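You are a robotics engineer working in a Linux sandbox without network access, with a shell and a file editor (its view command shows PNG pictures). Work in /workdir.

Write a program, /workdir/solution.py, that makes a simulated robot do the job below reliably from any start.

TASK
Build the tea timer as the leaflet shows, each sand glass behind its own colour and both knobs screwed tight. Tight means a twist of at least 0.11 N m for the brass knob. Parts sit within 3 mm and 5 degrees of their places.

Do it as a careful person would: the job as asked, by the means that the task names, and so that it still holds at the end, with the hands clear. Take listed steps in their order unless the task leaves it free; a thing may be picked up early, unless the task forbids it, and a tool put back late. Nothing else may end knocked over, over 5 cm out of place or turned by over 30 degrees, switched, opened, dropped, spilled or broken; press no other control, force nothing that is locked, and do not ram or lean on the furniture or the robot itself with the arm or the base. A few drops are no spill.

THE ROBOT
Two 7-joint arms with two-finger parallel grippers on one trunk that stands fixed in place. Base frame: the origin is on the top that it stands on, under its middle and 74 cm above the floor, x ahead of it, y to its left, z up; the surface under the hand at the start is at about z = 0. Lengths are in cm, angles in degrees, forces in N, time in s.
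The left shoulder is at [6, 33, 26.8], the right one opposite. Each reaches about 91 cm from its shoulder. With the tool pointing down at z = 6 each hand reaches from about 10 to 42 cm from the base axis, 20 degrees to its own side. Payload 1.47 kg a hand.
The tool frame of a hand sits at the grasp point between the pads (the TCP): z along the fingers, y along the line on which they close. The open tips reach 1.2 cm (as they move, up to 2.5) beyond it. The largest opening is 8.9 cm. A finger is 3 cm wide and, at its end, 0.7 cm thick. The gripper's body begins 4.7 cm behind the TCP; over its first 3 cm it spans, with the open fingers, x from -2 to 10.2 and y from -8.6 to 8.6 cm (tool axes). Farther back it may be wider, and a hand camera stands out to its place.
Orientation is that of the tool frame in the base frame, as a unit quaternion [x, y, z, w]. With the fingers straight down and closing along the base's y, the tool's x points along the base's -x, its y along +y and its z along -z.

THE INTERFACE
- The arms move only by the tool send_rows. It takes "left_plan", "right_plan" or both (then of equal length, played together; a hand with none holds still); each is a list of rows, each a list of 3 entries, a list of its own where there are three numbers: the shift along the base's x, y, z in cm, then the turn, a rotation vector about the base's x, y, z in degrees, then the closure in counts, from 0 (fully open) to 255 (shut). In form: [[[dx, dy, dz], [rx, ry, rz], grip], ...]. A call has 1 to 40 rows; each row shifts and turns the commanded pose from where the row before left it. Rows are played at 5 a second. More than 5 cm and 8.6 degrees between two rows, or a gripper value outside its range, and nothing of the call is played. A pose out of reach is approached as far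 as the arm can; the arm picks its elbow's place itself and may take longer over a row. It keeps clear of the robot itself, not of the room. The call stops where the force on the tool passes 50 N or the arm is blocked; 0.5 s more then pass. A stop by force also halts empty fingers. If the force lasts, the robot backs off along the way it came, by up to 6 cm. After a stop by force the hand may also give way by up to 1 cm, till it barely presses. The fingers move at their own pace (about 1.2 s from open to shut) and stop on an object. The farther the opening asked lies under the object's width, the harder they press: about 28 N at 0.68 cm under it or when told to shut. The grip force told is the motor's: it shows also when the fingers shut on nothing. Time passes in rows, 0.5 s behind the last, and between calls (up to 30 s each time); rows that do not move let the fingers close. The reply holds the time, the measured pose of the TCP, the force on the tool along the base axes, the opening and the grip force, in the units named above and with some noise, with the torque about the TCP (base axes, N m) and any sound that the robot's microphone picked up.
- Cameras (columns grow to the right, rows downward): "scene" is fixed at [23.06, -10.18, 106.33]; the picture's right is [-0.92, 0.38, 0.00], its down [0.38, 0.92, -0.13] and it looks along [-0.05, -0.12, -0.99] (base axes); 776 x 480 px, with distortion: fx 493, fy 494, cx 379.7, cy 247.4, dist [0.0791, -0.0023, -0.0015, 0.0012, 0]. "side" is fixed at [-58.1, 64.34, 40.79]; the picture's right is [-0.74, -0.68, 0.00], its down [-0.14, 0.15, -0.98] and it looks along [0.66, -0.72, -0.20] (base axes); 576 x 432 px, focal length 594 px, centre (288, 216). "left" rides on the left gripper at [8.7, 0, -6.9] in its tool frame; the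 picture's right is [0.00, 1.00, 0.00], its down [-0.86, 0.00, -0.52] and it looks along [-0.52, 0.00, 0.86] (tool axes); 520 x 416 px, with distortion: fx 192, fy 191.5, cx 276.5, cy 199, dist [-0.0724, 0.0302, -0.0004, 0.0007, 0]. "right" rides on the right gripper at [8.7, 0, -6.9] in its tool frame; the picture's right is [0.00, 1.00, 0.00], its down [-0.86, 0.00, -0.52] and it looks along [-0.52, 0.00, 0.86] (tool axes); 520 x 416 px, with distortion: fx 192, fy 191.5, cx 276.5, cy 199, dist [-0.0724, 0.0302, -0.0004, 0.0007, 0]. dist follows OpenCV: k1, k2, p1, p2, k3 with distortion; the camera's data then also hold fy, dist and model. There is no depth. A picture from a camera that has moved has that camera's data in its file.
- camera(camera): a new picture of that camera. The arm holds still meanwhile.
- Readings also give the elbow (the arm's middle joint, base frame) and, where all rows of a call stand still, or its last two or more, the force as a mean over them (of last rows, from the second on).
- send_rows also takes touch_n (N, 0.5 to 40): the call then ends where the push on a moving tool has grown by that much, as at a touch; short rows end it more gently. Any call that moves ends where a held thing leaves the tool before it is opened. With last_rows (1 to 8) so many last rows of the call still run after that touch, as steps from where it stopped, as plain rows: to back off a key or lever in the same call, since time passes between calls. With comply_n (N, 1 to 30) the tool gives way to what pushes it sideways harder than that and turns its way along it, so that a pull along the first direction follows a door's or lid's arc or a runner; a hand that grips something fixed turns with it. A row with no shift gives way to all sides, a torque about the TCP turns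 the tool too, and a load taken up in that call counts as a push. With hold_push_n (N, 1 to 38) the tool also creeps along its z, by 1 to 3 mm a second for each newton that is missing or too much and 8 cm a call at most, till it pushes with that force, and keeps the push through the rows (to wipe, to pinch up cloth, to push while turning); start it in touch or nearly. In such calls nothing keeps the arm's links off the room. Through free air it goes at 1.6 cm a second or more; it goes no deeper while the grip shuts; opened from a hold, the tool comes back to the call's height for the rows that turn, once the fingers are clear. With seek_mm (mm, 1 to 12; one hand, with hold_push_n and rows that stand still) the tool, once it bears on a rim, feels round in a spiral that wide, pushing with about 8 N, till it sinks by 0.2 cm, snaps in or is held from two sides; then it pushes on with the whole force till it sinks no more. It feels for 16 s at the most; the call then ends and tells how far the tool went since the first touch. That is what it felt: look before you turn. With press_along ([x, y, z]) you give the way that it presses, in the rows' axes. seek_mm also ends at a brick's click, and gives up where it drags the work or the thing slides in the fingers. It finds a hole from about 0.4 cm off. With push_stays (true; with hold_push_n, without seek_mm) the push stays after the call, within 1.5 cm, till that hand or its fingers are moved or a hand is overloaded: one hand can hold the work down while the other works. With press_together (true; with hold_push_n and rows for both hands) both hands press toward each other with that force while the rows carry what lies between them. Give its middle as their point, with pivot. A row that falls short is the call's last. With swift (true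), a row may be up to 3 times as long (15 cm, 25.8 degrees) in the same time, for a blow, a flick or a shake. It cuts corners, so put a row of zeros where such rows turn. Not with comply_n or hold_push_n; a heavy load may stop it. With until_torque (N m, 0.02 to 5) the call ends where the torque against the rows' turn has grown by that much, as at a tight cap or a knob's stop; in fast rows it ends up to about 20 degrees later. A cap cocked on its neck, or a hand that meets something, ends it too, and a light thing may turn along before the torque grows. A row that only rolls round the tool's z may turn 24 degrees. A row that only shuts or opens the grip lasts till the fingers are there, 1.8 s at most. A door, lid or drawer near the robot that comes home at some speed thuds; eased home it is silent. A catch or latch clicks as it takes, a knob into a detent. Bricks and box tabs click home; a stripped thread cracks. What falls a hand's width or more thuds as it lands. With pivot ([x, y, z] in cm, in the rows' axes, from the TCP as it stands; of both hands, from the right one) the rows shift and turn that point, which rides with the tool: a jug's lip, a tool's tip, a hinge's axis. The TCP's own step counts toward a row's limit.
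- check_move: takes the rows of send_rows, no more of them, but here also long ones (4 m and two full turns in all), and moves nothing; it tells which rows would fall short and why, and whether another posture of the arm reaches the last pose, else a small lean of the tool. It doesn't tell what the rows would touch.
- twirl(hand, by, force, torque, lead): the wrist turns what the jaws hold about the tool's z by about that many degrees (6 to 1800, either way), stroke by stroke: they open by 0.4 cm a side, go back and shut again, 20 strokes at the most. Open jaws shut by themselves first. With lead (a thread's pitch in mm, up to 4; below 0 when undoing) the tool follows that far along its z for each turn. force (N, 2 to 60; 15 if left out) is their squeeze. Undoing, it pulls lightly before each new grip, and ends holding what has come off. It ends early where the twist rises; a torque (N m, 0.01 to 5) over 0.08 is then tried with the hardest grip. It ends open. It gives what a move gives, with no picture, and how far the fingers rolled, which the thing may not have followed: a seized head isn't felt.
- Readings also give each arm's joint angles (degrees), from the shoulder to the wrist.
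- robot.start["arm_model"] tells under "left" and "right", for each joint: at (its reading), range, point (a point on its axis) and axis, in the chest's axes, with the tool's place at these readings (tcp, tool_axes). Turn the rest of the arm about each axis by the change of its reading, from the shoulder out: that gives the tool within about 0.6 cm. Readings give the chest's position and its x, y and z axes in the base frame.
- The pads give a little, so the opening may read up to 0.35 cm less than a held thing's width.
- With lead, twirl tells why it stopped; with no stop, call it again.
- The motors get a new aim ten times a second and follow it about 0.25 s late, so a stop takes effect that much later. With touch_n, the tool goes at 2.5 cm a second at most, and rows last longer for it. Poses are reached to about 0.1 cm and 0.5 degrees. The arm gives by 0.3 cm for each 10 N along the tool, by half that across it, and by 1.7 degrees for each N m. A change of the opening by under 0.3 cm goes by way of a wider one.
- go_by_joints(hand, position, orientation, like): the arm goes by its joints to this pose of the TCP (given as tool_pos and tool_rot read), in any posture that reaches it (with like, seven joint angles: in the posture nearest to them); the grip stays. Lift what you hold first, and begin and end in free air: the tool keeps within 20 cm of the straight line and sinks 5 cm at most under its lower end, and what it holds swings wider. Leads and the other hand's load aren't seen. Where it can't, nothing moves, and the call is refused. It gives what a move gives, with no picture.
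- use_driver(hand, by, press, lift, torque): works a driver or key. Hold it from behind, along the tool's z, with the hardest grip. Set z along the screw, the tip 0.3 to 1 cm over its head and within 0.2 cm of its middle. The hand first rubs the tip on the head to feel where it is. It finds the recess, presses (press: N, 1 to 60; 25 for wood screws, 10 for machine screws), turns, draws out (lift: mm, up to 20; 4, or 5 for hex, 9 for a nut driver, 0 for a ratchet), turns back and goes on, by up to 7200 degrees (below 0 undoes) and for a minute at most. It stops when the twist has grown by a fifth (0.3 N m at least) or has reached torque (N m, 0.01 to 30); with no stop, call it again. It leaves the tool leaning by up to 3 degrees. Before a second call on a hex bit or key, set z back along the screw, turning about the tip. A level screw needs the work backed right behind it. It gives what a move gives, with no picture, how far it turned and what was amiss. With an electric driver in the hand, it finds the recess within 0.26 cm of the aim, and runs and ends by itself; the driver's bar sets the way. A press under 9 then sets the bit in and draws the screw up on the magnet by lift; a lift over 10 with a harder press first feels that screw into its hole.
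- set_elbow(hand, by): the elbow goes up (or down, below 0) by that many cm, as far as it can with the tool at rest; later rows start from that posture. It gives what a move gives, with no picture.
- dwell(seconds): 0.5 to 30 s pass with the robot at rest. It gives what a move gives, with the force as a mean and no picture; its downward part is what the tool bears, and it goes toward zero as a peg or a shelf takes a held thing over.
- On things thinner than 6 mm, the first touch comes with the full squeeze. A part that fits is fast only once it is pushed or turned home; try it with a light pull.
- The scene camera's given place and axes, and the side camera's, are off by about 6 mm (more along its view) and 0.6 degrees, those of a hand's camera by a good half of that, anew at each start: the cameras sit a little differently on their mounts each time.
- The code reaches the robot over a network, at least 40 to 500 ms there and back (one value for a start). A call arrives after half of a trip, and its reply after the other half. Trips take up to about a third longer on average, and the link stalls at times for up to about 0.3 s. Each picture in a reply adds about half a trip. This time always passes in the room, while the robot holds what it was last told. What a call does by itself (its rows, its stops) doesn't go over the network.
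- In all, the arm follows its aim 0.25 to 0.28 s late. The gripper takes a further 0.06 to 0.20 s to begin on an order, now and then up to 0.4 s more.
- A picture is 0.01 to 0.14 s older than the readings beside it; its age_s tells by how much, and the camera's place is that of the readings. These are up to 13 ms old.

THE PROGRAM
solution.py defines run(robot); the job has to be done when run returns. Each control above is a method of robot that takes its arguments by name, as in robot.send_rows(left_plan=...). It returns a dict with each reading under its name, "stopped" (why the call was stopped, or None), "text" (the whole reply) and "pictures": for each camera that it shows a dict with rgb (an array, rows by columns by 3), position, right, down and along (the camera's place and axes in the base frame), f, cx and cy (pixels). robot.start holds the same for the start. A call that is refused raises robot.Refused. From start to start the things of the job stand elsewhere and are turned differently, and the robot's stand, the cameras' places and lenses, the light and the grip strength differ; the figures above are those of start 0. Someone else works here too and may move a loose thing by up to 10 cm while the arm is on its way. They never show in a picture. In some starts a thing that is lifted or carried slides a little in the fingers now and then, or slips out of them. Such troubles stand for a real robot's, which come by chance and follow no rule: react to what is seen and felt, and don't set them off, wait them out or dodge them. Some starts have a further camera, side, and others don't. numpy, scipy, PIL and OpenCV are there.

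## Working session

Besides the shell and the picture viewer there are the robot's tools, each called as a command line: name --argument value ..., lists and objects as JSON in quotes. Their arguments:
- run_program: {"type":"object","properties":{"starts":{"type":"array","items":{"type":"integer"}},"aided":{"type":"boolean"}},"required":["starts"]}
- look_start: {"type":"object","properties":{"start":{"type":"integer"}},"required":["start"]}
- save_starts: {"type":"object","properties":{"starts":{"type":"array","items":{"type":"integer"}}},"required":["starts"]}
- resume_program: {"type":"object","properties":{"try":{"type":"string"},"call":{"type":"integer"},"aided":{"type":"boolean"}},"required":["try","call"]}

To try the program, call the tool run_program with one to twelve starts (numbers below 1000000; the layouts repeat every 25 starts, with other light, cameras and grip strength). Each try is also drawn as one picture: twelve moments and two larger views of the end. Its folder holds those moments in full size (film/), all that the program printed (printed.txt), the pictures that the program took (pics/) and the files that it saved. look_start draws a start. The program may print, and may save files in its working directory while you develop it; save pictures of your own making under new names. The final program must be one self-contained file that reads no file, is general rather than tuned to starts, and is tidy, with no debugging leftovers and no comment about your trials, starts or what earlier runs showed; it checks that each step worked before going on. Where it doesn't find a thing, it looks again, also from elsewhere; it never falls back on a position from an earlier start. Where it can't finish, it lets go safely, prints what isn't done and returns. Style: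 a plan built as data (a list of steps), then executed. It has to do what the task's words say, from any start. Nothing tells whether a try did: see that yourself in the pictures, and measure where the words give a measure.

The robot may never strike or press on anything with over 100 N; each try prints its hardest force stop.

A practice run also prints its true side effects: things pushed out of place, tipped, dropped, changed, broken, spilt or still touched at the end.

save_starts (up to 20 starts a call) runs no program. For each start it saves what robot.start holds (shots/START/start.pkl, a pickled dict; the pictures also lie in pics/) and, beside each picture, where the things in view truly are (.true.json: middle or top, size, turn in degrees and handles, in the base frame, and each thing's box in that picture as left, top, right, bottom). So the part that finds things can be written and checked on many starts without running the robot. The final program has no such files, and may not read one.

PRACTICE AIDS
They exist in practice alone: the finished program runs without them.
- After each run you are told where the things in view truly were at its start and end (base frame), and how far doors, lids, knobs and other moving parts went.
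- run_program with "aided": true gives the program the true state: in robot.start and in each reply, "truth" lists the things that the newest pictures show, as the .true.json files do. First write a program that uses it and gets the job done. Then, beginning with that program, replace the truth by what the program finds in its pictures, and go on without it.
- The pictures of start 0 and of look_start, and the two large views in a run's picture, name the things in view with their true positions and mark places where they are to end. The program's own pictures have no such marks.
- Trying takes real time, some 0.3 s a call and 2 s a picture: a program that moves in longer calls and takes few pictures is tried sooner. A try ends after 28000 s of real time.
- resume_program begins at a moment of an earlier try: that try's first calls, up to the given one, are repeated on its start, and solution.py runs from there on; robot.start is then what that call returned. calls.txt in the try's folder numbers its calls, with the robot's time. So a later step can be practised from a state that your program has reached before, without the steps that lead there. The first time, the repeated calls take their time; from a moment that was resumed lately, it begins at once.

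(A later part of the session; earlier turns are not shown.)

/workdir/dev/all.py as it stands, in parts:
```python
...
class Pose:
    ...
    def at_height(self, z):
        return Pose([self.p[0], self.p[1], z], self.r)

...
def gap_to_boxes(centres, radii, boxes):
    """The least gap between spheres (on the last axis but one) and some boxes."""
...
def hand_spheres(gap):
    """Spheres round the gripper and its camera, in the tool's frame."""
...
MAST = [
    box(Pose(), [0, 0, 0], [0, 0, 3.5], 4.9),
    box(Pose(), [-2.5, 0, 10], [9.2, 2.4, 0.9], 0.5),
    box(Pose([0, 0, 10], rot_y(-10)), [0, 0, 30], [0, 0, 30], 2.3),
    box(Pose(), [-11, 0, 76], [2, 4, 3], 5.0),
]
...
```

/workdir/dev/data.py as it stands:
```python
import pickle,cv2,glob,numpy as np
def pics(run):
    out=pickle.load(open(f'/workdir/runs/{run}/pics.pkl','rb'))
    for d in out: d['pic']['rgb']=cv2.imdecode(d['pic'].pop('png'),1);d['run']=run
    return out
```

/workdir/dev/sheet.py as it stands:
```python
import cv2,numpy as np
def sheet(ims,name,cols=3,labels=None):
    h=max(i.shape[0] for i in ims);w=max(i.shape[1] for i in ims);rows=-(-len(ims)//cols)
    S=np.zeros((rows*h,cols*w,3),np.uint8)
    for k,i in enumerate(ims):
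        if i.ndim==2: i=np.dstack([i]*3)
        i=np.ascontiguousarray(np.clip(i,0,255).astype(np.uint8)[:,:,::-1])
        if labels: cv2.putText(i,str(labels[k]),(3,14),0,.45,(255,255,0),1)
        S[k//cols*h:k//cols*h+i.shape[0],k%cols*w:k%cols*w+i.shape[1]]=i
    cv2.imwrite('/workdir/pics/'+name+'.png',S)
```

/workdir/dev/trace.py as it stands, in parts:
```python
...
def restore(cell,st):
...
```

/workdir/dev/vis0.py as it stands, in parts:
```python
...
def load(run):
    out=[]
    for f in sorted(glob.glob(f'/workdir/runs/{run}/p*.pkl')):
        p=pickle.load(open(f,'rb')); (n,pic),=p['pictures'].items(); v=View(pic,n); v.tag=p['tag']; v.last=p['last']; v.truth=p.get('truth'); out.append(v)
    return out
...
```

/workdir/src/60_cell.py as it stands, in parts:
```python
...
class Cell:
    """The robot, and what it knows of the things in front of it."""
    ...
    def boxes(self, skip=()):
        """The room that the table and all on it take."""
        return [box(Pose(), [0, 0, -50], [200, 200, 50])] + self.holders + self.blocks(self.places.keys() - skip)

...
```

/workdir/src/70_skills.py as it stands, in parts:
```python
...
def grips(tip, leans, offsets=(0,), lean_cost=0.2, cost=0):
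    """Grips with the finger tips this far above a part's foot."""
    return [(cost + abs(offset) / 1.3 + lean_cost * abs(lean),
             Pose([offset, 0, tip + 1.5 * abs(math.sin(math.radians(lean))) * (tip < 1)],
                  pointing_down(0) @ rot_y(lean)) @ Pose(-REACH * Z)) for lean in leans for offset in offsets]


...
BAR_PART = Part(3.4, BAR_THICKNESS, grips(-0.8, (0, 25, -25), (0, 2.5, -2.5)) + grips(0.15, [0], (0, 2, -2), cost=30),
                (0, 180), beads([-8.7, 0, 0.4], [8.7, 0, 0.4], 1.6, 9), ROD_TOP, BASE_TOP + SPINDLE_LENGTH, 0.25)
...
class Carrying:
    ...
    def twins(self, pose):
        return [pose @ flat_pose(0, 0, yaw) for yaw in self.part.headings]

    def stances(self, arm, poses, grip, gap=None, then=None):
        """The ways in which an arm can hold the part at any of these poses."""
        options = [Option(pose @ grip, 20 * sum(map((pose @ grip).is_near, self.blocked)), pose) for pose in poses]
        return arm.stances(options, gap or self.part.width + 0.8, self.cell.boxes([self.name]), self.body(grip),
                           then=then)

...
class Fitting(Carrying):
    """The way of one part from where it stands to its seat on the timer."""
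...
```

```bash
cd /workdir && cat src/30_motion.py src/10_geometry.py
```

```text
# ---------------------------------------------------------------------------- moving an arm

SELF_GAP, ARM_GAP, LINK_GAP, TRAVEL_GAP = 2.3, 3.5, 2.0, 2.5
CARRY_HEIGHT, STAGE_HEIGHT, FLIP_HEIGHT = 26.0, 30.0, 38.0
NO_LOAD = np.zeros((0, 4))
MAST = [
    box(Pose(), [0, 0, 0], [0, 0, 3.5], 4.9),
    box(Pose(), [-2.5, 0, 10], [9.2, 2.4, 0.9], 0.5),
    box(Pose([0, 0, 10], rot_y(-10)), [0, 0, 30], [0, 0, 30], 2.3),
    box(Pose(), [-11, 0, 76], [2, 4, 3], 5.0),
]

# A way to act at a spot: the tool's pose there, what that choice costs, and a note for the chooser.
Option = namedtuple("Option", "pose cost note", defaults=(0.0, None))
# How an arm gets to an option: by its joints to a roomy stage, and from there by straight moves.
Stance = namedtuple("Stance", "cost option stage joints")


class Arm:
    """One arm: its readings, the pose it was last told, and moves that keep clear of the room."""

    def __init__(self, cell, hand):
        self.cell, self.hand = cell, hand
        self.aim = self.pose
        self.closure = 0
        self.load = NO_LOAD
        self.random = np.random.default_rng(0)

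    def reading(self, name):
        return np.array(self.cell.readings[f"{self.hand}_{name}"], float)

    @property
    def pose(self):
        return Pose(self.reading("tool_pos"), Rotation.from_quat(self.reading("tool_rot")).as_matrix())

    @property
    def joints(self):
        return self.reading("joint angles")

    @property
    def gap(self):
        return float(self.reading("finger_gap"))

    @property
    def other(self):
        return self.cell.arms["left" if self.hand == "right" else "right"]

    def spheres(self, joints):
        """Centres and radii of spheres round the whole arm in a posture."""
        hand = coarse(hand_spheres(FULL_GAP))
        links, at_tool = arm_spheres(self.hand, joints, hand)
        return (np.vstack([COLUMN[:, :3] + SHOULDER[self.hand], links, at_tool]),
                np.concatenate([COLUMN[:, 3], LINK_RADII, hand[:, 3]]))

    def rest_joints(self):
        """The posture in which this arm waits while the other one works."""
        room = self.cell.walls()[1 if self.hand == "left" else 2] - 12 - abs(SHOULDER[self.hand][1])
        outward = min(math.degrees(math.asin(np.clip(room / 32, 0, 1))), 45)
        return np.array([-outward, -33, 0, 124, 0, 89, -outward])

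    # ---- straight moves

    def send(self, rows, **options):
        plan = [[list(map(float, shift)), list(map(float, turn)), self.closure] for shift, turn in rows]
        return self.cell.call("send_rows", **{f"{self.hand}_plan": plan}, **options)

    def rows(self, goals, step, turn_step, start=None):
        rows, at = [], start or self.aim
        for goal in goals:
            shift, turn = goal.p - at.p, turn_of(goal.r @ at.r.T)
            count = math.ceil(max(norm(shift) / step, norm(turn) / turn_step) - 1e-3)
            rows += [(shift / count, turn / count) for _ in range(count)]
            at = goal
        return rows

    def move(self, *goals, step=3.0, turn_step=8.0, **options):
        """Moves the tool straight through the goals; tells whether a touch or twist ended the move."""
        rows = self.rows(goals, step, turn_step)
        line = [self.aim, *goals][-2:]
        for first in range(0, len(rows), 40):
            reply = self.send(rows[first:first + 40], **options)
            if reply["stopped"] or "out of reach" in reply["text"]:
                self.aim = self.pose
                if "asked" not in (reply["stopped"] or ""):
                    raise Trouble(f"the {self.hand} arm's move ended early: {reply['stopped'] or 'out of reach'}")
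                along = unit(line[1].p - line[0].p)
                on_line = line[0].p + along * (along @ (self.aim.p - line[0].p))
                if norm(turn_of(line[0].r @ line[1].r.T)) < 0.1:
                    self.aim = Pose(on_line, line[1].r)
                return True
        self.aim = goals[-1]
        return False

    def true_up(self):
        """Brings the aim nearer to where the tool really is; for use in free air."""
        self.aim = self.aim.shifted(0.3 * (self.pose.p - self.aim.p))

    def can_move(self, *goals):
        plan = [[shift.tolist(), turn.tolist(), self.closure] for shift, turn in self.rows(goals, 100, 90)]
        return not plan or "fall short" not in self.cell.call("check_move", **{f"{self.hand}_plan": plan})["text"]

    def set_gap(self, gap):
        closure = int(np.clip(round(255 * (1 - gap / FULL_GAP)), 0, 255))
        if closure != self.closure or (closure < 255 and abs(self.gap - gap) > 0.3):
            self.closure = closure
            self.send([STILL])

    def force(self):
        """The mean force on the resting tool."""
        self.send([STILL] * 4)
        return self.reading("mean force")

    # ---- clearance

    def gaps(self, joints, hand, boxes, other):
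        """The room that postures leave: to the robot itself, links to things, hand to things, other arm, walls."""
        links, at_tool = arm_spheres(self.hand, joints, hand)
        whole, radii = np.concatenate([links, at_tool], -2), np.concatenate([LINK_RADII, hand[:, 3]])
        far, far_radii = whole[..., WRIST_SPHERES, :], radii[WRIST_SPHERES]
        own = [gap_between(far, far_radii, COLUMN[:, :3] + at, COLUMN[:, 3]) for at in SHOULDER.values()]
        own.append(gap_between(far, far_radii, links[..., SHOULDER_SPHERES, :], LINK_RADII[SHOULDER_SPHERES]))
        own.append(gap_between(at_tool, hand[:, 3], links[..., FOREARM_SPHERES, :], LINK_RADII[FOREARM_SPHERES]))
        walls = self.cell.walls() - whole @ np.array([X, Y, -Y]).T - radii[:, None]
        return np.stack([np.min(own, 0) - SELF_GAP,
                         gap_to_boxes(links, LINK_RADII, boxes + MAST) - LINK_GAP,
                         gap_to_boxes(at_tool, hand[:, 3], boxes + MAST),
                         gap_between(whole, radii, *other) - ARM_GAP,
                         walls.min((-1, -2)) + 2], -1)

    def clear_for(self, goals, skip=()):
        """Through how many of the goals the tool can move straight while the arm keeps clear of the room."""
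        hand, boxes = np.vstack([coarse(hand_spheres(self.gap)), self.load]), self.cell.boxes(skip)
        other, joints = self.other.spheres(self.other.joints), self.joints[None]
        allowed = np.minimum(self.gaps(joints, hand, boxes, other) - 0.1, [0, 0, 1, 0, 0])
        for count, (at, goal) in enumerate(zip([self.aim, *goals], goals)):
            for shift, turn in self.rows([goal], 2, 8, at):
                at = Pose(at.p + shift, rot_vec(turn) @ at.r)
                joints, miss = follow(self.hand, joints, at.p, at.r)
                if (self.gaps(joints, hand, boxes, other) < allowed).any() or joint_room(joints) < 3 or miss > 0.1:
                    return count
        return len(goals)

    def is_clear(self, goal):
        return self.clear_for([goal]) == 1 and self.can_move(goal)

    # ---- choosing a posture

    def stage(self, pose):
        """The nearest pose above this one with room to turn in, away from the shoulders and the mast."""
        p = pose.at_height(max(pose.p[2], STAGE_HEIGHT)).p
        for post, least in ((0 * X, 21), (SHOULDER[self.other.hand], 27), (SHOULDER[self.hand], 25)):
            out = (p - post) * [1, 1, 0]
            p = p + unit(out) * max(least - norm(out), 0)
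        return Pose(p, pose.r)

    def stances(self, options, gap, boxes, load=NO_LOAD, roll=0, then=None):
        """The ways in which this arm can get to the options, cheapest first; then is the posture to follow."""
        hand, other = hand_spheres(gap), self.other.spheres(self.other.rest_joints())
        found = []
        for option in options:
            pose, stage = option.pose, self.stage(option.pose)
            above = pose.at_height(max(pose.p[2], CARRY_HEIGHT)).p
            track = np.vstack([np.linspace(pose.p, above, 21), np.linspace(above, stage.p, 6)[1:]])
            hand_gap = gap_to_boxes(hand[:, :3] @ pose.r.T + track[:, None], hand[:, 3], boxes + MAST).min()
            joints = postures(self.hand, pose) if hand_gap > 0.05 else []
            if not len(joints):
                continue
            cost = self.posture_cost(joints, roll) + travel_cost(joints, self.joints)
            if then is not None:
                cost += 6 * np.round(np.abs(joints[:, 4] - then[4]) / 180)
            order = np.argsort(cost)
            family = np.round(joints[order, 4] / 180)
            order = np.concatenate([order[family == f][:8:2] for f in (-1, 0, 1)])
            joints, cost = joints[order], cost[order]
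            worst = np.zeros(len(joints))
            for place in track[::5]:
                joints, miss = follow(self.hand, joints, place, pose.r)
                gaps = self.gaps(joints, np.vstack([coarse(hand), load]), boxes, other)[:, [0, 1, 3, 4]]
                spare = np.min([gaps.min(1), (joint_room(joints) - 3) / 3, (joints[:, 3] - 40) / 5], 0)
                worst = np.maximum(worst, np.where((spare < 0) | (miss > 0.1), np.inf, np.maximum(2.5 - spare, 0)))
            cost = cost + 1.5 * worst + option.cost + 6 * max(0.0, 0.8 - hand_gap)
            best = int(np.argmin(cost))
            if np.isfinite(cost[best]):
                found.append(Stance(float(cost[best]), option, stage, joints[best]))
        return sorted(found, key=lambda stance: stance.cost)

    def posture_cost(self, joints, roll):
        points, axes = chain(self.hand, joints)
        return (4 * axes[3][:, 2, 1] ** 2 + (joints[:, 2] / 90) ** 2 + 0.7 * (np.abs(joints[:, 4]) > 90)
                + np.maximum(42 - points[1][:, 2], 0) / 5 + np.maximum(np.abs(joints[:, 6]) + roll - 155, 0) / 8)

    # ---- going by the joints

    def route(self, goal):
        """Postures that lead to the goal by straight joint moves with room to spare, or None."""
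        start, boxes, other = self.joints, self.cell.boxes(), self.other.spheres(self.other.joints)
        hand = np.vstack([coarse(hand_spheres(self.gap)), self.load])
        allowed = np.minimum(self.gaps(np.array([start, goal]), hand, boxes, other).min(0) - 0.3,
                             [1, 1, TRAVEL_GAP, 1, 2])

        def clear(a, b):
            steps = np.linspace(a, b, int(np.abs(b - a).max() / 5) + 3)
            return bool((self.gaps(steps, hand, boxes, other) >= allowed).all())

        if clear(start, goal):
            return [goal]
        ends = []
        for joints in (start, goal):
            pose, raised = tool_pose(self.hand, joints), joints[None]
            outward = (pose.p - SHOULDER[self.hand]) * [1, 1, 0]
            shift = max(FLIP_HEIGHT - pose.p[2], 0) * Z + unit(outward) * np.clip(norm(outward), 26, 45) - outward
            for part in np.linspace(0.2, 1, 5):
                raised, _ = follow(self.hand, raised, pose.p + part * shift, pose.r)
            ends.append(raised[0] if joint_room(raised[0]) > 2 and clear(joints, raised[0]) else joints)
        for attempt in range(200):
            via = ends[0] + self.random.uniform(0, 1, 7) * (ends[1] - ends[0])
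            via = np.clip(via + self.random.normal(0, attempt / 5, 7), JOINT_MIN + 5, JOINT_MAX - 5)
            path = [start, *ends, goal] if attempt == 0 else [start, ends[0], via, ends[1], goal]
            if all(clear(a, b) for a, b in zip(path[1:-2], path[2:-1])):
                for i in range(len(path) - 2, 0, -1):
                    if clear(path[i - 1], path[i + 1]):
                        del path[i]
                return path[1:]
        return None

    def swing(self, goal, pose=None):
        """A straight joint move, cut into legs along which the tool keeps near the straight line."""
        steps = np.linspace(self.joints, goal, 15)
        track = chain(self.hand, steps)[0][3]
        if (norm(track - np.linspace(track[0], track[-1], 15)).max() < 14
                and track[:, 2].min() > min(track[0, 2], track[-1, 2]) - 3):
            end = pose or tool_pose(self.hand, goal)
            try:
                reply = self.cell.call("go_by_joints", hand=self.hand, position=end.p.tolist(), like=goal.tolist(),
                                       orientation=Rotation.from_matrix(end.r).as_quat().tolist())
            except self.cell.robot.Refused:
                if np.abs(goal - self.joints).max() < 25:
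                    return False
            else:
                self.aim = self.pose if reply["stopped"] or norm(end.p - self.pose.p) > 0.5 else end
                if reply["stopped"]:
                    raise Trouble(f"the {self.hand} arm was stopped on its way: {reply['stopped']}")
                return np.abs(goal - self.joints).max() < 30
        return self.swing(steps[7]) and self.swing(goal, pose)

    def withdraw(self):
        """Goes straight up, and on to where there is room to turn."""
        above = self.aim.at_height(max(self.aim.p[2], CARRY_HEIGHT))
        self.move(above)
        if norm(self.stage(above).p - above.p) > 0.5 and self.is_clear(self.stage(above)):
            self.move(self.stage(above))

    def travel(self, joints, pose=None):
        """Goes through free air to a posture; tells whether it got there."""
        if np.abs(joints - self.joints).max() < 3 and pose is None:
            return True
        self.withdraw()
        path = self.route(joints)
        return path is not None and all(self.swing(via) for via in path[:-1]) and self.swing(joints, pose)

    def take_up(self, stances):
        """Sends the other arm to rest and goes above the first of the stances that can be had, if any."""
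        self.cell.worker = self
        self.other.travel(self.other.rest_joints())
        for stance in stances[:6]:
            pose = stance.option.pose
            above = pose.at_height(max(pose.p[2], CARRY_HEIGHT))
            if self.travel(stance.joints, stance.stage) and self.can_move(above, pose):
                self.move(above)
                return stance.option
        return None


"""Builds the tea timer: three sand glasses, two spindles, the top bar and two brass knobs.

Lengths are in cm, angles in degrees, forces in N; places are in the robot's base frame.
"""
import math
from collections import Counter, namedtuple
from contextlib import suppress
from functools import partial

import cv2
import numpy as np
from scipy.spatial.transform import Rotation

# ---------------------------------------------------------------------------- geometry

X, Y, Z = np.eye(3)


class Trouble(Exception):
    """A step didn't go as it should."""


class Missing(Trouble):
    """A thing isn't where it was thought to be."""

    def __init__(self, name):
        super().__init__(f"the {name} isn't where it should be")
        self.name = name


def rot_z(angle):
    a = np.radians(np.asarray(angle, float))
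    m = np.zeros(a.shape + (3, 3))
    m[..., 0, 0] = m[..., 1, 1] = np.cos(a)
    m[..., 1, 0], m[..., 0, 1], m[..., 2, 2] = np.sin(a), -np.sin(a), 1
    return m


def rot_y(angle):
    a = np.radians(np.asarray(angle, float))
    m = np.zeros(a.shape + (3, 3))
    m[..., 0, 0] = m[..., 2, 2] = np.cos(a)
    m[..., 0, 2], m[..., 2, 0], m[..., 1, 1] = np.sin(a), -np.sin(a), 1
    return m


def rot_vec(vector):
    return cv2.Rodrigues(np.radians(np.asarray(vector, float)))[0]


def turn_of(matrix):
    return Rotation.from_matrix(matrix).as_rotvec(degrees=True)


def wrap(angle):
    return (np.asarray(angle) + 180) % 360 - 180


def norm(vectors):
    return np.linalg.norm(vectors, axis=-1)


def unit(vectors):
    return vectors / np.maximum(norm(vectors), 1e-9)[..., None]


def heading(vector):
    return math.degrees(math.atan2(vector[1], vector[0]))


def pointing_down(yaw):
    """The tool's axes with the fingers down and the camera's side toward this heading."""
    return rot_z(yaw) @ np.diag([1.0, -1.0, -1.0])


class Pose:
    """A place p and axes r; a @ b chains two poses and a(points) maps points."""

    def __init__(self, p=(0, 0, 0), r=None):
        self.p = np.array(p, float)
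        self.r = np.eye(3) if r is None else np.array(r, float)

    def __matmul__(self, other):
        return Pose(self(other.p), self.r @ other.r)

    def __call__(self, points):
        return np.asarray(points, float) @ self.r.T + self.p

    def inv(self):
        return Pose(-self.p @ self.r, self.r.T)

    def shifted(self, by):
        return Pose(self.p + by, self.r)

    def at_height(self, z):
        return Pose([self.p[0], self.p[1], z], self.r)

    def is_near(self, other):
        return norm(self.p - other.p) < 1 and norm(turn_of(self.r @ other.r.T)) < 22

    @property
    def yaw(self):
        return heading(self.r[:, 0])

    @property
    def tilt(self):
        return math.degrees(math.acos(np.clip(self.r[2, 2], -1, 1)))


def flat_pose(x, y, yaw=0.0, z=0.0):
    return Pose([x, y, z], rot_z(yaw))


def nudged(pose, change, frame):
    """A pose shifted along and turned about a frame's axes, by six numbers."""
    return frame @ Pose(change[:3], rot_vec(change[3:])) @ frame.inv() @ pose


Box = namedtuple("Box", "pose half rounding")


def box(pose, middle, half, rounding=0.0):
    return Box(pose @ Pose(middle), np.array(half, float), rounding)


def gap_to_boxes(centres, radii, boxes):
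    """The least gap between spheres (on the last axis but one) and some boxes."""
    least = np.full(centres.shape[:-2], 99.0)
    for b in boxes:
        out = np.abs((centres - b.pose.p) @ b.pose.r) - b.half
        gap = norm(np.maximum(out, 0)) + np.minimum(out.max(-1), 0) - b.rounding - radii
        least = np.minimum(least, gap.min(-1))
    return least


def gap_between(centres, radii, others, other_radii):
    """The least gap between two sets of spheres."""
    gap = norm(centres[..., :, None, :] - others[..., None, :, :]) - radii[:, None] - other_radii
    return gap.min((-1, -2))


def beads(start, end, radius, count):
    """A row of spheres, each as x, y, z, radius."""
    return [[*point, radius] for point in np.linspace(start, end, count)]
```

```bash
cd /workdir && ls runs/032_start177 && cat dev/a10.py | head -50 && cat dev/trace.py && cat dev/st.py && cat dev/env.py && cat dev/mk.sh
```

```text
calls.txt
film
film.png
log.txt
pics
pics.pkl
printed.txt
solution.py
state.pkl
exec(open('/workdir/dev/env.py').read())
import os;os.chdir('/tmp');exec(open('/workdir/dev/trace.py').read())
print=builtins.print
for run in sorted(glob.glob('/workdir/runs/027*/state.pkl')):
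  S=pickle.load(open(run,'rb'));st=[s for s in S.values() if s['name']=='first knob']
  if not st: continue
  class R: start=st[0]['readings']
  cell=Cell(R);restore(cell,st[0]);name='first knob'
  j=Screwing(cell,name,KNOB_PART,-8)
  pose=resting(name,90).shifted(-99*X);g0=j.low_grips(pose,[0])[0][1];g=j.low_grips(pose,[45])[0][1]
  F=j.free_rests(90,g0);out=''
  for i in range(0,len(F),12):
    out+=' %s'%middle(name,F[i])[:2]+str([[len(j.stances(a,F[i:i+12],x)) for x in (g0,g)] for a in cell.arms.values()])
  print(run[-14:-10],out,[p.p[:2] for p in j.free_rests(0,g)[::12]])


# ======================= development trace (not part of the final program)
import pickle,time,traceback,builtins
np.set_printoptions(precision=2,suppress=True,linewidth=200)
_LOG=open('log.txt','w');_PICS=[];_STATE={};_C=[None]
def log(*a):
    c=_C[0];builtins.print(c.n,'%.0fs'%c.readings['time_s'],*['%.2f'%x if isinstance(x,float) else x for x in a],file=_LOG,flush=True)
def print(*a): log('PRINT',*a);builtins.print(*a)
_TN={'base':'timer base','top bar':'top bar','leaflet':'tea timer leaflet','large board':'spindle board','small board':'sand glass board'}
def _tn(name): return _TN.get(name) or ('spindle' if 'spindle' in name else 'brass knob' if 'knob' in name else name.replace(' ',' sand '))
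def _mid(name): return [0,9.65,13.25] if name=='leaflet' else [0,0,6.3 if name=='base' else KINDS[name].blocks[0].pose.p[2]]
def terr(name,pose):
    T=[t for t in _C[0].T if t['name']==_tn(name)]
    if not T: return ''
    t=min(T,key=lambda t:norm(pose(_mid(name))-t['centre']))
    return 'T-est %s tilt %s'%(np.array(t['centre'])-pose(_mid(name)),t.get('tilt'))+(' yaw %.1f'%wrap(t['yaw']-pose.yaw) if name=='base' else '')
_init,_call,_look,_confirm,_find=Cell.__init__,Cell.call,Cell.look,Cell.confirm,Cell.find
def _i(s,robot): s.n=0;s.T=robot.start.get('truth',[]);_C[0]=s;_init(s,robot)
def _c(s,name,**k):
    s.n+=1
    q0=s.arms[k['hand']].joints if name=='go_by_joints' else None
    try: r=_call(s,name,**k)
    except s.robot.Refused as e: s.n-=1;log('REFUSED',name,str(e)[:40],q0 is not None and (q0.round(),np.round(k['like'])));raise
    if q0 is not None and (r['stopped'] or np.abs(s.arms[k['hand']].joints-k['like']).max()>10): log('JOINTS',k['hand'],q0.round(),np.round(k['like']),s.arms[k['hand']].joints.round(),s.arms[k['hand']].pose.p)
    s.T=r.get('truth',s.T)
    extra=[l[:110] for l in r['text'].split('\n') if not l.startswith(('left_','right_','time_s','chest','left joints allow','right joints allow','taken','head pan','every row','truth','stops so far')) and 'asked' not in l]
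    if extra: log(name,extra)
    return r
def _l(s,arm,*a,**k):
    v=_look(s,arm,*a,**k);p=dict(v.picture);p['png']=cv2.imencode('.png',p.pop('rgb'))[1]
    _PICS.append(dict(n=s.n,tag=traceback.extract_stack()[-2].name,hand=arm.hand,pic=p,tool=(v.tool.p,v.tool.r),gap=arm.gap,truth=s.T,state=_state(s)));return v
def _pr(p): return None if p is None else (p.p,p.r)
def _state(s): return dict(places={k:_pr(p) for k,p in s.places.items()},fitted={k:_pr(p) for k,p in s.fitted.items()},lenses={h:(_pr(l.mount),l.table,l.calibrated) for h,l in s.lenses.items()},done=set(s.done),aims={h:(_pr(a.aim),a.closure) for h,a in s.arms.items()},holders=[(_pr(b.pose),b.half,b.rounding) for b in s.holders],worker=s.worker.hand,readings={k:v for k,v in s.readings.items() if k.startswith(('left_','right_','time'))})
def _cf(s,name,views,*a,**k):
    old=s.places[name];r=_confirm(s,name,views,*a,**k);p=s.places[name]
    log('confirm',name,r,np.ravel(likeness(s.shape_of(name,p),p,views)),'d',(p.p-old.p)[:2],'%.1f'%wrap(p.yaw-old.yaw),terr(name,p));return r
def _f(s,name,search,*a,**k):
    r=_find(s,name,search,*a,**k);p=s.places.get(name)
    if not r or s.holders: log('find',name,r,*([np.ravel(likeness(s.shape_of(name,p),p,search.views)),p.p,p.tilt,terr(name,p)] if r else []))
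    return r
Cell.__init__,Cell.call,Cell.look,Cell.confirm,Cell.find=_i,_c,_l,_cf,_f
Carrying.note=lambda s,*a: log(s.name,*a,terr(s.name,s.pose) if s.grip else '')
_cg=Carrying.choose_grip
def _g(s,*a,**k):
    _STATE[s.cell.n]=dict(_state(s.cell),name=s.name);t=time.process_time();r=_cg(s,*a,**k)
    if not r: log('===== none',s.name,'cpu %.0f'%(time.process_time()-t));return r
    log('=====',s.name,r[0].hand,'lean %.0f'%(180-r[1].tilt),r[1].p,r[2][0].cost,r[2][0].joints.round(),'cpu %.0f'%(time.process_time()-t));return r
Carrying.choose_grip=_g
_run=run
def run(robot):
    try: _run(robot)
    except Exception: log('EXC',traceback.format_exc()[-700:])
    finally:
        log('end');pickle.dump(_PICS,open('pics.pkl','wb'));pickle.dump(_STATE,open('state.pkl','wb'))
_rec=Carrying.recover
def _r(s,*a,**k):
    try: return _rec(s,*a,**k)
    finally: log('truth',[(t['centre'],t.get('tilt')) for t in s.cell.T if t['name']==_tn(s.name)])
Carrying.recover=_r
_ins=Cell.inspect
def _in(s,name):
    _ins(s,name);p=s.places[name];log('inspect',name,middle(name,p),p.tilt,heading(p.r[:,2]),terr(name,p))
Cell.inspect=_in
def restore(cell,st):
    cell.places={k:Pose(*p) for k,p in st['places'].items()};cell.fitted={k:Pose(*p) for k,p in st['fitted'].items()}
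    cell.done=set(st.get('done',cell.fitted))
    for h,(m,t,c) in st['lenses'].items(): l=cell.lenses[h];l.mount=m and Pose(*m);l.table=t;l.calibrated=c
    cell.holders=[Box(Pose(*p),h,r) for p,h,r in st['holders']];cell.worker=cell.arms[st['worker']]
    for h,a in cell.arms.items():
        if 'aims' in st: a.aim,a.closure=Pose(*st['aims'][h][0]),st['aims'][h][1]
        else: a.closure=int(round(255*max(1-a.gap/FULL_GAP,0)))
# usage: st.py run [call] -> lists choose_grip states or writes dev/state_x.py
import sys,pickle,base64
S=pickle.load(open('/workdir/runs/%s/state.pkl'%sys.argv[1],'rb'))
if len(sys.argv)<3: print([(n,s['name']) for n,s in S.items()])
else: open('/workdir/dev/state_x.py','w').write('import base64\nST=pickle.loads(base64.b64decode(%r))\n'%base64.b64encode(pickle.dumps(S[int(sys.argv[2])])))
import glob,sys,pickle,json,time
exec(compile(''.join(open(f).read() for f in sorted(glob.glob('/workdir/src/*.py'))),'/workdir/dev/all.py','exec'))
open('/workdir/dev/all.py','w').write(''.join(open(f).read() for f in sorted(glob.glob('/workdir/src/*.py'))))
np.set_printoptions(precision=2,suppress=True,linewidth=200)
cd /workdir; cat src/*.py dev/trace.py $@ > solution.py; python -c "compile(open('solution.py').read(),'s','exec')"
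```

```bash
cd /workdir && tail -12 runs/032_start177/printed.txt | cut -c1-220; cat dev/rv.py; cat dev/res1.py
```

```text
Stopped: no arm can take hold of the top bar.
Not done: top bar, first knob, second knob.
exec(open('/workdir/dev/vd.py').read())
def rviews(run,want=lambda d:True):
    run=os.path.basename(glob.glob('/workdir/runs/'+run)[-1]);out=[]
    for d in pics(run):
        if not want(d): continue
        st=d['state'];L=Lens();m,L.table,L.calibrated=st['lenses'][d['hand']];L.mount=Pose(*m)
        v=View(d['pic'],L,Pose(*d['tool']),d['gap']+.1);v.d=d;v.n=d['n'];v.tag=d['tag'];v.T=d['truth']
        v.places={k:Pose(*p) for k,p in st['places'].items()};v.fitted={k:Pose(*p) for k,p in st['fitted'].items()};out.append(v)
    return out
def full(run,ns,name='a',k=1,cols=3):
    V=rviews(run,lambda d:d['n'] in ns);sheet([cv2.resize(v.image[:335]*1.3,None,fx=k,fy=k) for v in V],name,min(cols,len(V)),['%d %s'%(v.n,v.tag) for v in V])
def _survey(cell):
    restore(cell,ST);cell.find_again(ST['name'])
Cell.survey=_survey
```

```bash
cd /workdir && python dev/st.py 032_start177; tail -8 runs/032_start177/log.txt | cut -c1-200; cat src/20_kinematics.py; ls shots | head -40
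```

```text
[(73, 'green glass'), (107, 'red glass'), (140, 'yellow glass'), (194, 'first spindle'), (240, 'second spindle'), (272, 'top bar'), (278, 'top bar'), (281, 'top bar'), (284, 'top bar'), (287, 'top bar'), (290, 'top bar'), (293, 'top bar')]
290 467s TROUBLE no arm can take hold of the top bar
293 472s truth [([10.0, -1.5, 2.5], 0)]
293 472s ===== none top bar cpu 0
293 472s ===== none top bar cpu 0
293 472s TROUBLE no arm can take hold of the top bar
293 472s PRINT Stopped: no arm can take hold of the top bar.
297 482s PRINT Not done: top bar, first knob, second knob.
297 482s end
# ---------------------------------------------------------------------------- the arms' build

SHOULDER = {"left": np.array([6, 33, 26.8]), "right": np.array([6, -33, 26.8])}
JOINT_SIGN = {"left": np.array([-1, 1, -1, 1, -1, 1, -1.0]), "right": np.ones(7)}
JOINT_MIN = np.array([-175, -116, -175, -3, -175, -95, -175.0])
JOINT_MAX = np.array([175, 118, 175, 181, 175, 178, 175.0])
UPPER_ARM = np.array([5.25, 0, 29.3])
FOREARM = np.array([-7.75, 0, 34.25])
WRIST_TO_TCP = np.array([-7.6, 0, 24.68])
FULL_GAP = 8.89
STILL = (0 * X, 0 * X)

COLUMN = np.array(beads([0, 0, -26], [0, 0, -18], 5.8, 4) + beads([0, 0, -15], [0, 0, 0], 4.9, 6))
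# Spheres round the moving links: (0 shoulder, 1 elbow or 2 wrist; the joint they follow; spheres).
LINKS = [
    (0, 1, np.array(beads([0, 7.5, 0], [0, 7.5, 9], 5, 3) + beads([0, 3.5, 14], [0, 0, 19], 5, 2))),
    (1, 2, np.array(beads([-3, 0, -5], [0, 0, 0], 4.8, 2))),
    (1, 3, np.array(beads([0, -6.5, 0], [-6, -6, 7], 4.8, 3) + beads([-7.75, -1, 11], [-7.75, 0, 21], 4.5, 3))),
    (2, 4, np.array(beads([0, 2, -9], [0, 5.5, 0], 4, 3))),
    (2, 5, np.array([[0, 0, 0, 4.2]] + beads([-7.6, 0, 0], [-7.6, 0, 9.5], 4.1, 4))),
]
LINK_RADII = np.concatenate([spheres[:, 3] for _, _, spheres in LINKS])
SHOULDER_SPHERES, FOREARM_SPHERES, WRIST_SPHERES = slice(0, 5), slice(10, 14), slice(13, None)


def chain(hand, joints):
    """For any array of joint readings: shoulder, elbow, wrist and TCP, and the axes after each joint."""
    q = np.asarray(joints, float) * JOINT_SIGN[hand]
    axes = [rot_z(q[..., 0])]
    for i in range(1, 7):
        axes.append(axes[-1] @ (rot_y(q[..., i]) if i % 2 else rot_z(q[..., i] + 180 * (i == 6))))
    elbow = SHOULDER[hand] + axes[2] @ UPPER_ARM
    wrist = elbow + axes[3] @ FOREARM
    return [SHOULDER[hand] + 0 * elbow, elbow, wrist, wrist + axes[5] @ WRIST_TO_TCP], axes


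def tool_pose(hand, joints):
    points, axes = chain(hand, joints)
    return Pose(points[3], axes[6])


def postures(hand, pose):
    """The joint readings that reach a pose with the elbow forward, for every few degrees of the last joint."""
    q7 = np.arange(-168, 169, 6.0)
    r6 = pose.r @ rot_z(-180 - q7)
    seen = np.einsum("nji,nj->ni", r6, SHOULDER[hand] - pose.p + r6 @ WRIST_TO_TCP)
    a, b = norm(UPPER_ARM), norm(FOREARM)
    bend = (norm(seen) ** 2 - a * a - b * b) / (2 * a * b)
    q4 = np.degrees(np.arccos(np.clip(bend, -1, 1)) + math.acos(UPPER_ARM @ FOREARM / (a * b)))
    back = -(FOREARM + rot_y(-q4) @ UPPER_ARM)
    sine = -seen[:, 1] / np.where(np.abs(back[:, 0]) < 1e-6, 1e-6, back[:, 0])
    real = (np.abs(bend) < 1) & (np.abs(sine) <= 1)
    roll = np.degrees(np.arcsin(np.clip(sine, -1, 1)))
    found = []
    for q5 in (roll, wrap(180 - roll)):
        q6 = wrap(np.degrees(np.arctan2(back[:, 0] * np.cos(np.radians(q5)), back[:, 2])
                             - np.arctan2(seen[:, 0], seen[:, 2])))
        r3 = r6 @ rot_y(-q6) @ rot_z(-q5) @ rot_y(-q4)
        q1 = np.degrees(np.arctan2(r3[:, 1, 2], r3[:, 0, 2]))
        q2 = np.degrees(np.arccos(np.clip(r3[:, 2, 2], -1, 1)))
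        q3 = np.degrees(np.arctan2(r3[:, 2, 1], -r3[:, 2, 0]))
        found.append(np.stack([q1, q2, q3, q4, q5, q6, q7], 1)[real])
        found.append(np.stack([wrap(q1 + 180), -q2, wrap(q3 + 180), q4, q5, q6, q7], 1)[real])
    joints = np.vstack(found) * JOINT_SIGN[hand]
    return joints[(joint_room(joints) > 0) & (np.abs(joints[:, 2]) < 90)]


def joint_room(joints):
    return np.minimum(joints - JOINT_MIN, JOINT_MAX - joints).min(-1)


def travel_cost(joints, others):
    """A price for the way between postures; turning the wrist over costs extra."""
    change = np.abs(joints - others)
    return change.max(-1) / 300 + np.round(change[..., 4] / 180)


def follow(hand, joints, places, turns):
    """Where postures end up when their tools move on to nearby poses with the least joint motion."""
    for _ in range(3):
        points, axes = chain(hand, joints)
        columns = []
        for i, at in enumerate((0, 0, 0, 1, 2, 2, 3)):
            axis = axes[i][:, :, 1 if i % 2 else 2] * JOINT_SIGN[hand][i]
            columns.append(np.hstack([np.cross(axis, points[3] - points[at]), 20 * axis]))
        jacobian = np.stack(columns, -1)
        miss = np.hstack([places - points[3], 20 * np.radians(turn_of(turns @ axes[6].swapaxes(1, 2)))])
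        square = jacobian @ jacobian.swapaxes(1, 2) + 0.05 * np.eye(6)
        joints = joints + np.degrees(jacobian.swapaxes(1, 2) @ np.linalg.solve(square, miss[..., None]))[..., 0]
    return joints, norm(places - chain(hand, joints)[0][3])


def finger_reach(gap):
    """How far the finger tips stand out beyond the TCP at this opening."""
    return float(np.interp(gap, [0, 2, 4, 5.5, 7, 8.9], [2.4, 2.5, 2.4, 2.2, 1.85, 1.2]))


def hand_spheres(gap):
    """Spheres round the gripper and its camera, in the tool's frame."""
    half, tip = gap / 2, finger_reach(gap)
    side = beads([-1.15, half + 0.33, tip - 0.35], [1.15, half + 0.33, tip - 0.35], 0.36, 5)
    for up in (1.4, 2.3, 3.2, 4.1):
        side += beads([-0.9, half + 0.63, tip - up], [0.9, half + 0.63, tip - up], 0.65, 3)
    side += beads([0, half + 1.2, tip - 4.9], [0, 4.4 + 0.75 * half, -3.4 - 0.75 * half], 1.0, 4)
    side += [[0, 2.7, -7, 2.5], [0, 0.9, -7, 2.5], [0, 1.7, -10, 3.1], [0, 0.6, -13, 3.6]]
    side += beads([-4.4, 0.6, -8.5], [-4.4, 0.6, -10.5], 1.5, 2)
    side = np.array(side)
    camera = beads([4, 0, -11.8], [7.3, 0, -9.7], 1.0, 3) + [[9.3, 0, -8.2, 2.0]]
    return np.vstack([side, side * [1, -1, 1, 1], camera])


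def coarse(spheres):
    """Fewer spheres for checks that keep a margin: the large ones and some of the small."""
    return spheres[(spheres[:, 3] > 0.7) | (np.arange(len(spheres)) % 4 == 0)]


def arm_spheres(hand, joints, at_tool):
    """The centres of the links' spheres and of the spheres given in the tool's frame."""
    points, axes = chain(hand, joints)
    mirror = [1, JOINT_SIGN[hand][0], 1]
    links = [points[at][..., None, :] + (spheres[:, :3] * mirror) @ axes[i].swapaxes(-1, -2)
             for at, i, spheres in LINKS]
    return np.concatenate(links, -2), points[3][..., None, :] + at_tool[:, :3] @ axes[6].swapaxes(-1, -2)


0
1
10
11
12
13
14
15
16
17
18
19
2
20
21
22
23
24
25
26
27
28
29
3
4
5
6
7
8
9
```

View /workdir/runs/032_start177/film.png

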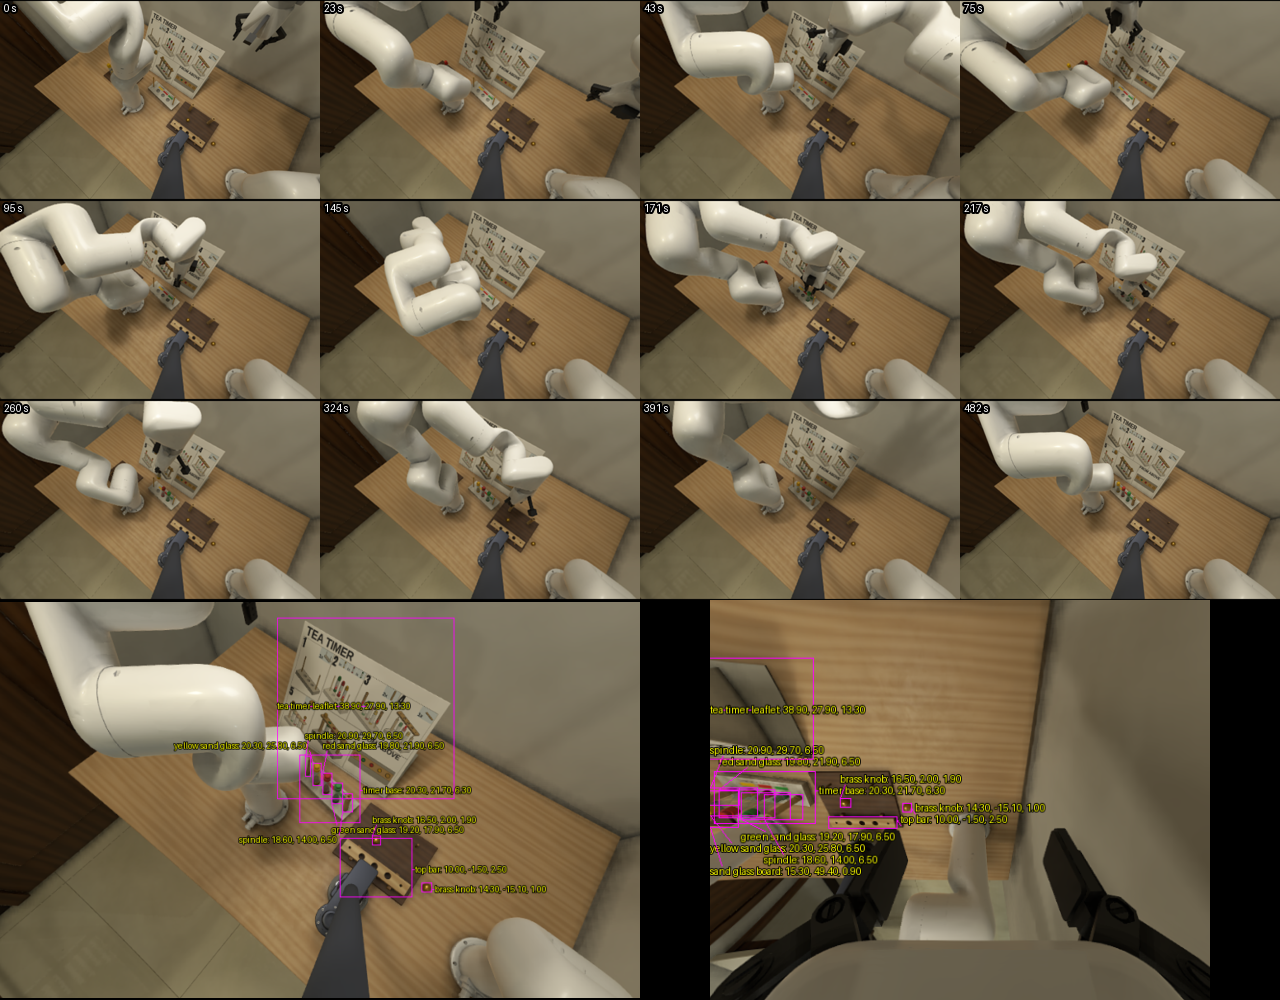

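```bash
cd /workdir && cat > dev/c1.py <<'E'
exec(open('/workdir/dev/env.py').read())
import os;os.chdir('/tmp');exec(open('/workdir/dev/trace.py').read())
print=builtins.print
S=pickle.load(open('/workdir/runs/032_start177/state.pkl','rb'));st=S[272]
class R: start=st['readings']
cell=Cell(R);restore(cell,st);name='top bar'
j=Fitting(cell,name,BAR_PART,0)
pose=cell.places[name];print(pose.p,pose.yaw)
seats=j.twins(cell.places['base']@j.seat)
hand=hand_spheres(j.opening)
for c,g in BAR_PART.grips+grips(-.8,(0,25,-25,40,-40),(4,-4)):
  gaps=[]
  for tw in j.twins(pose):
    P=tw@g
    tr=np.linspace(P.p,P.at_height(26).p,21)
    pts=hand[:,:3]@P.r.T+tr[:,None]
    gaps.append(np.array([gap_to_boxes(pts,hand[:,3],cell.boxes([name])).min()]+[gap_to_boxes(pts,hand[:,3],[b]).min() for b in MAST[:3]]))
  print('%.1f'%c,g.p,'%.0f'%(180-g.tilt),*gaps,[(len(j.stances(a,j.twins(pose),g,j.opening)),len(j.stances(a,seats,g))) for a in cell.arms.values()])
E
python dev/c1.py; grep -l "top bar" runs/*start{27,127,152,2}/log.txt 2>/dev/null | while read f; do echo $f; grep "===== top bar" $f | cut -c1-150; done
```

```text
[ 9.95 -1.62  2.1 ] 90.07131035949094
0.0 [0.   0.   1.65] 0 [ 0.53  0.81 -2.45  0.82] [ 0.53  0.81 -2.45  0.82] [(0, 2), (0, 0)]
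1.9 [2.5  0.   1.65] 0 [ 0.53  0.67 -2.46  0.58] [ 0.53  1.81 -1.19  2.3 ] [(0, 2), (0, 0)]
1.9 [-2.5   0.    1.65] 0 [ 0.53  1.81 -1.19  2.3 ] [ 0.53  0.67 -2.46  0.58] [(0, 2), (0, 0)]
5.0 [-1.04  0.    2.05] 25 [ 0.64  1.57 -0.88  2.85] [ 0.64  0.73 -2.46  0.8 ] [(0, 2), (0, 0)]
6.9 [1.46 0.   2.05] 25 [ 0.64  0.91 -2.1   1.15] [ 0.64  0.7  -2.46  0.59] [(0, 2), (0, 0)]
6.9 [-3.54  0.    2.05] 25 [0.64 2.47 0.2  4.97] [ 0.64  1.45 -0.89  2.27] [(0, 2), (1, 0)]
5.0 [1.04 0.   2.05] 25 [ 0.64  0.73 -2.46  0.8 ] [ 0.64  1.57 -0.88  2.85] [(0, 2), (0, 0)]
6.9 [3.54 0.   2.05] 25 [ 0.64  1.45 -0.89  2.27] [0.64 2.47 0.2  4.97] [(0, 2), (1, 0)]
6.9 [-1.46  0.    2.05] 25 [ 0.64  0.7  -2.46  0.59] [ 0.64  0.91 -2.1   1.15] [(0, 2), (0, 0)]
30.0 [0.  0.  2.6] 0 [ 1.48  1.46 -2.27  0.82] [ 1.48  1.46 -2.27  0.82] [(0, 2), (0, 0)]
31.5 [2.  0.  2.6] 0 [ 1.48  1.32 -2.33  0.5 ] [ 1.48  1.94 -1.44  1.95] [(0, 2), (0, 0)]
31.5 [-2.   0.   2.6] 0 [ 1.48  1.94 -1.44  1.95] [ 1.48  1.32 -2.33  0.5 ] [(0, 2), (0, 0)]
3.1 [4.   0.   1.65] 0 [ 0.16  1.03 -2.46  1.16] [0.16 2.71 0.27 3.48] [(1, 2), (1, 0)]
3.1 [-4.    0.    1.65] 0 [0.16 2.71 0.27 3.48] [ 0.16  1.03 -2.46  1.16] [(1, 2), (1, 0)]
8.1 [2.96 0.   2.05] 25 [ 0.64  0.63 -2.45  0.58] [ 0.64  1.07 -2.45  1.19] [(0, 2), (0, 0)]
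8.1 [-5.04  0.    2.05] 25 [0.09 3.31 1.6  5.91] [ 0.09  1.76 -0.89  3.45] [(0, 2), (0, 0)]
8.1 [5.04 0.   2.05] 25 [ 0.09  1.76 -0.89  3.45] [0.09 3.31 1.6  5.91] [(0, 2), (0, 0)]
8.1 [-2.96  0.    2.05] 25 [ 0.64  1.07 -2.45  1.19] [ 0.64  0.63 -2.45  0.58] [(0, 2), (0, 0)]
11.1 [2.43 0.   2.04] 40 [ 0.64  0.51 -2.34  1.26] [ 0.64  0.1  -2.46  0.56] [(0, 2), (0, 0)]
11.1 [-5.57  0.    2.04] 40 [0.13 3.6  1.86 6.2 ] [ 0.13  1.93 -0.77  4.53] [(0, 2), (0, 0)]
11.1 [5.57 0.   2.04] 40 [ 0.13  1.93 -0.77  4.53] [0.13 3.6  1.86 6.2 ] [(0, 2), (0, 0)]
11.1 [-2.43  0.    2.04] 40 [ 0.64  0.1  -2.46  0.56] [ 0.64  0.51 -2.34  1.26] [(0, 0), (0, 0)]
runs/014_start27/log.txt
runs/015_start27/log.txt
runs/029_start152/log.txt
runs/030_start152/log.txt
```

```bash
cd /workdir && python - <<'E'
import json,glob
for s in range(30):
    T={}
    for f in glob.glob('shots/%d/pics/*.true.json'%s):
        d=json.load(open(f)); d=d['things'] if isinstance(d,dict) and 'things' in d else d
        for t in d: T.setdefault(t['name'],t)
    print(s,[(n,T[n].get('centre'),T[n].get('yaw')) for n in ('top bar','timer base') if n in T])
E
cat dev/vd.py
```

```text
0 [('top bar', [23.3, -42.8, 2.5], -96.0), ('timer base', [22.0, -17.9, 6.3], -36.0)]
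1 [('top bar', [22.3, -44.9, 2.5], -82.0), ('timer base', [22.5, -18.1, 6.3], -37.0)]
2 [('top bar', [10.0, -1.5, 2.5], -90.0), ('timer base', [20.3, 21.7, 6.3], 82.0)]
3 [('top bar', [23.6, -38.7, 2.5], -91.0), ('timer base', [18.1, -12.8, 6.3], 91.0)]
4 [('top bar', [18.8, -41.9, 2.5], -89.0), ('timer base', [23.0, -23.9, 6.3], 179.0)]
5 [('top bar', [16.7, -48.9, 2.5], -105.0), ('timer base', [22.8, -22.3, 6.3], 115.0)]
6 [('top bar', [18.7, -41.5, 2.5], -94.0), ('timer base', [25.8, -17.8, 6.3], -50.0)]
7 [('top bar', [22.2, -24.4, 2.5], -101.0), ('timer base', [20.8, 7.3, 6.3], -166.0)]
8 [('top bar', [22.0, -46.8, 2.5], -81.0), ('timer base', [21.3, -18.1, 6.3], 152.0)]
9 [('top bar', [21.3, -42.9, 2.5], -89.0), ('timer base', [27.9, -21.5, 6.3], 157.0)]
10 [('top bar', [18.6, -39.6, 2.5], -90.0), ('timer base', [18.5, -18.0, 6.3], -140.0)]
11 [('top bar', [19.4, -23.8, 2.5], -92.0), ('timer base', [21.1, 1.7, 6.3], 88.0)]
12 [('top bar', [26.2, -28.5, 2.5], -75.0), ('timer base', [19.4, -1.4, 6.3], -75.0)]
13 [('top bar', [18.0, -38.7, 2.5], -94.0), ('timer base', [17.3, -13.2, 6.3], 89.0)]
14 [('top bar', [21.0, -44.5, 2.5], -95.0), ('timer base', [17.6, -19.6, 6.3], 169.0)]
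15 [('top bar', [20.6, -47.9, 2.5], -59.0), ('timer base', [20.7, -15.8, 6.3], 149.0)]
16 [('top bar', [20.0, -41.6, 2.5], -108.0), ('timer base', [21.3, -17.0, 6.3], 162.0)]
17 [('top bar', [21.6, -44.3, 2.5], -86.0), ('timer base', [29.2, -20.3, 6.3], 152.0)]
18 [('top bar', [19.6, -24.0, 2.5], -90.0), ('timer base', [21.2, 1.9, 6.3], -103.0)]
19 [('top bar', [21.3, -21.2, 2.5], -107.0), ('timer base', [20.0, 4.0, 6.3], -149.0)]
20 [('top bar', [25.0, -36.5, 2.5], -90.0), ('timer base', [22.9, -13.0, 6.3], -65.0)]
21 [('top bar', [22.3, -47.0, 2.5], -78.0), ('timer base', [23.4, -19.7, 6.3], -14.0)]
22 [('top bar', [23.2, -25.6, 2.5], -86.0), ('timer base', [19.3, 2.7, 6.3], 70.0)]
23 [('top bar', [20.2, -40.4, 2.5], -90.0), ('timer base', [21.1, -17.6, 6.3], -47.0)]
24 [('top bar', [25.0, -26.5, 2.5], -90.0), ('timer base', [19.8, -3.6, 6.3], -91.0)]
25 [('top bar', [23.3, -42.8, 2.5], -96.0), ('timer base', [22.0, -17.9, 6.3], -36.0)]
26 [('top bar', [22.3, -44.9, 2.5], -82.0), ('timer base', [22.5, -18.1, 6.3], -37.0)]
27 [('top bar', [10.0, -1.5, 2.5], -90.0), ('timer base', [20.3, 21.7, 6.3], 82.0)]
28 [('top bar', [23.6, -38.7, 2.5], -91.0), ('timer base', [18.1, -12.8, 6.3], 91.0)]
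29 [('top bar', [18.8, -41.9, 2.5], -89.0), ('timer base', [23.0, -23.9, 6.3], 179.0)]
exec(open('/workdir/dev/env.py').read())
sys.path.insert(0,'/workdir/dev')
from data import pics
from sheet import sheet
import os
RUNS=sorted(os.path.basename(os.path.dirname(f)) for f in glob.glob('/workdir/runs/01[59]*/pics.pkl'))
def views(run,want=lambda d:True):
    L={'left':Lens(),'right':Lens()};out=[]
    for d in pics(run):
        if d['tag']!='rest' and not want(d): continue
        v=View(d['pic'],L[d['hand']],Pose(*d['tool']),d['gap']);v.d=d;v.tag=d['tag'];v.hand=d['hand'];v.T=d.get('truth');out.append(v)
    return out
def tp(t): return flat_pose(*t['centre'][:2],t['yaw'],t['foot_top_z'][0])
def draw(v,items,crop=None,k=4,gain=1,half=40):
    im=(v.image*gain).clip(0,255).astype(np.uint8);o=np.zeros(2)
    if crop is not None:
        o=np.round(v.project(crop))-half;im=cv2.warpAffine(im,np.array([[1,0,-o[0]],[0,1,-o[1]]]),(2*half,2*half))
    im=cv2.resize(im,None,fx=k,fy=k,interpolation=cv2.INTER_CUBIC)
    for (s,p),c in zip(items,[(0,255,255),(255,0,255),(0,0,255)]*9):
        for u in v.outline(s,p)[1]: cv2.circle(im,tuple(np.round((u-o+.5)*k-.5).astype(int).tolist()),1 if k>2 else 0,c,-1)
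    return im
FREE=[1,1,.3,.3,.3,5]
def calibrated(run):
    V=views(run);B=tp(V[4].T['timer base0'])
    for h in('left','right'):
        C=[v for v in V if v.tag=='cal' and v.hand==h]
        if C: C[0].b=C[0].lens.calibrate(C,B)
    return V
def shp(k): return GLASSES[k.split()[0]] if 'glass' in k else SPINDLE if 'spin' in k else BAR if 'bar' in k else KNOB
```

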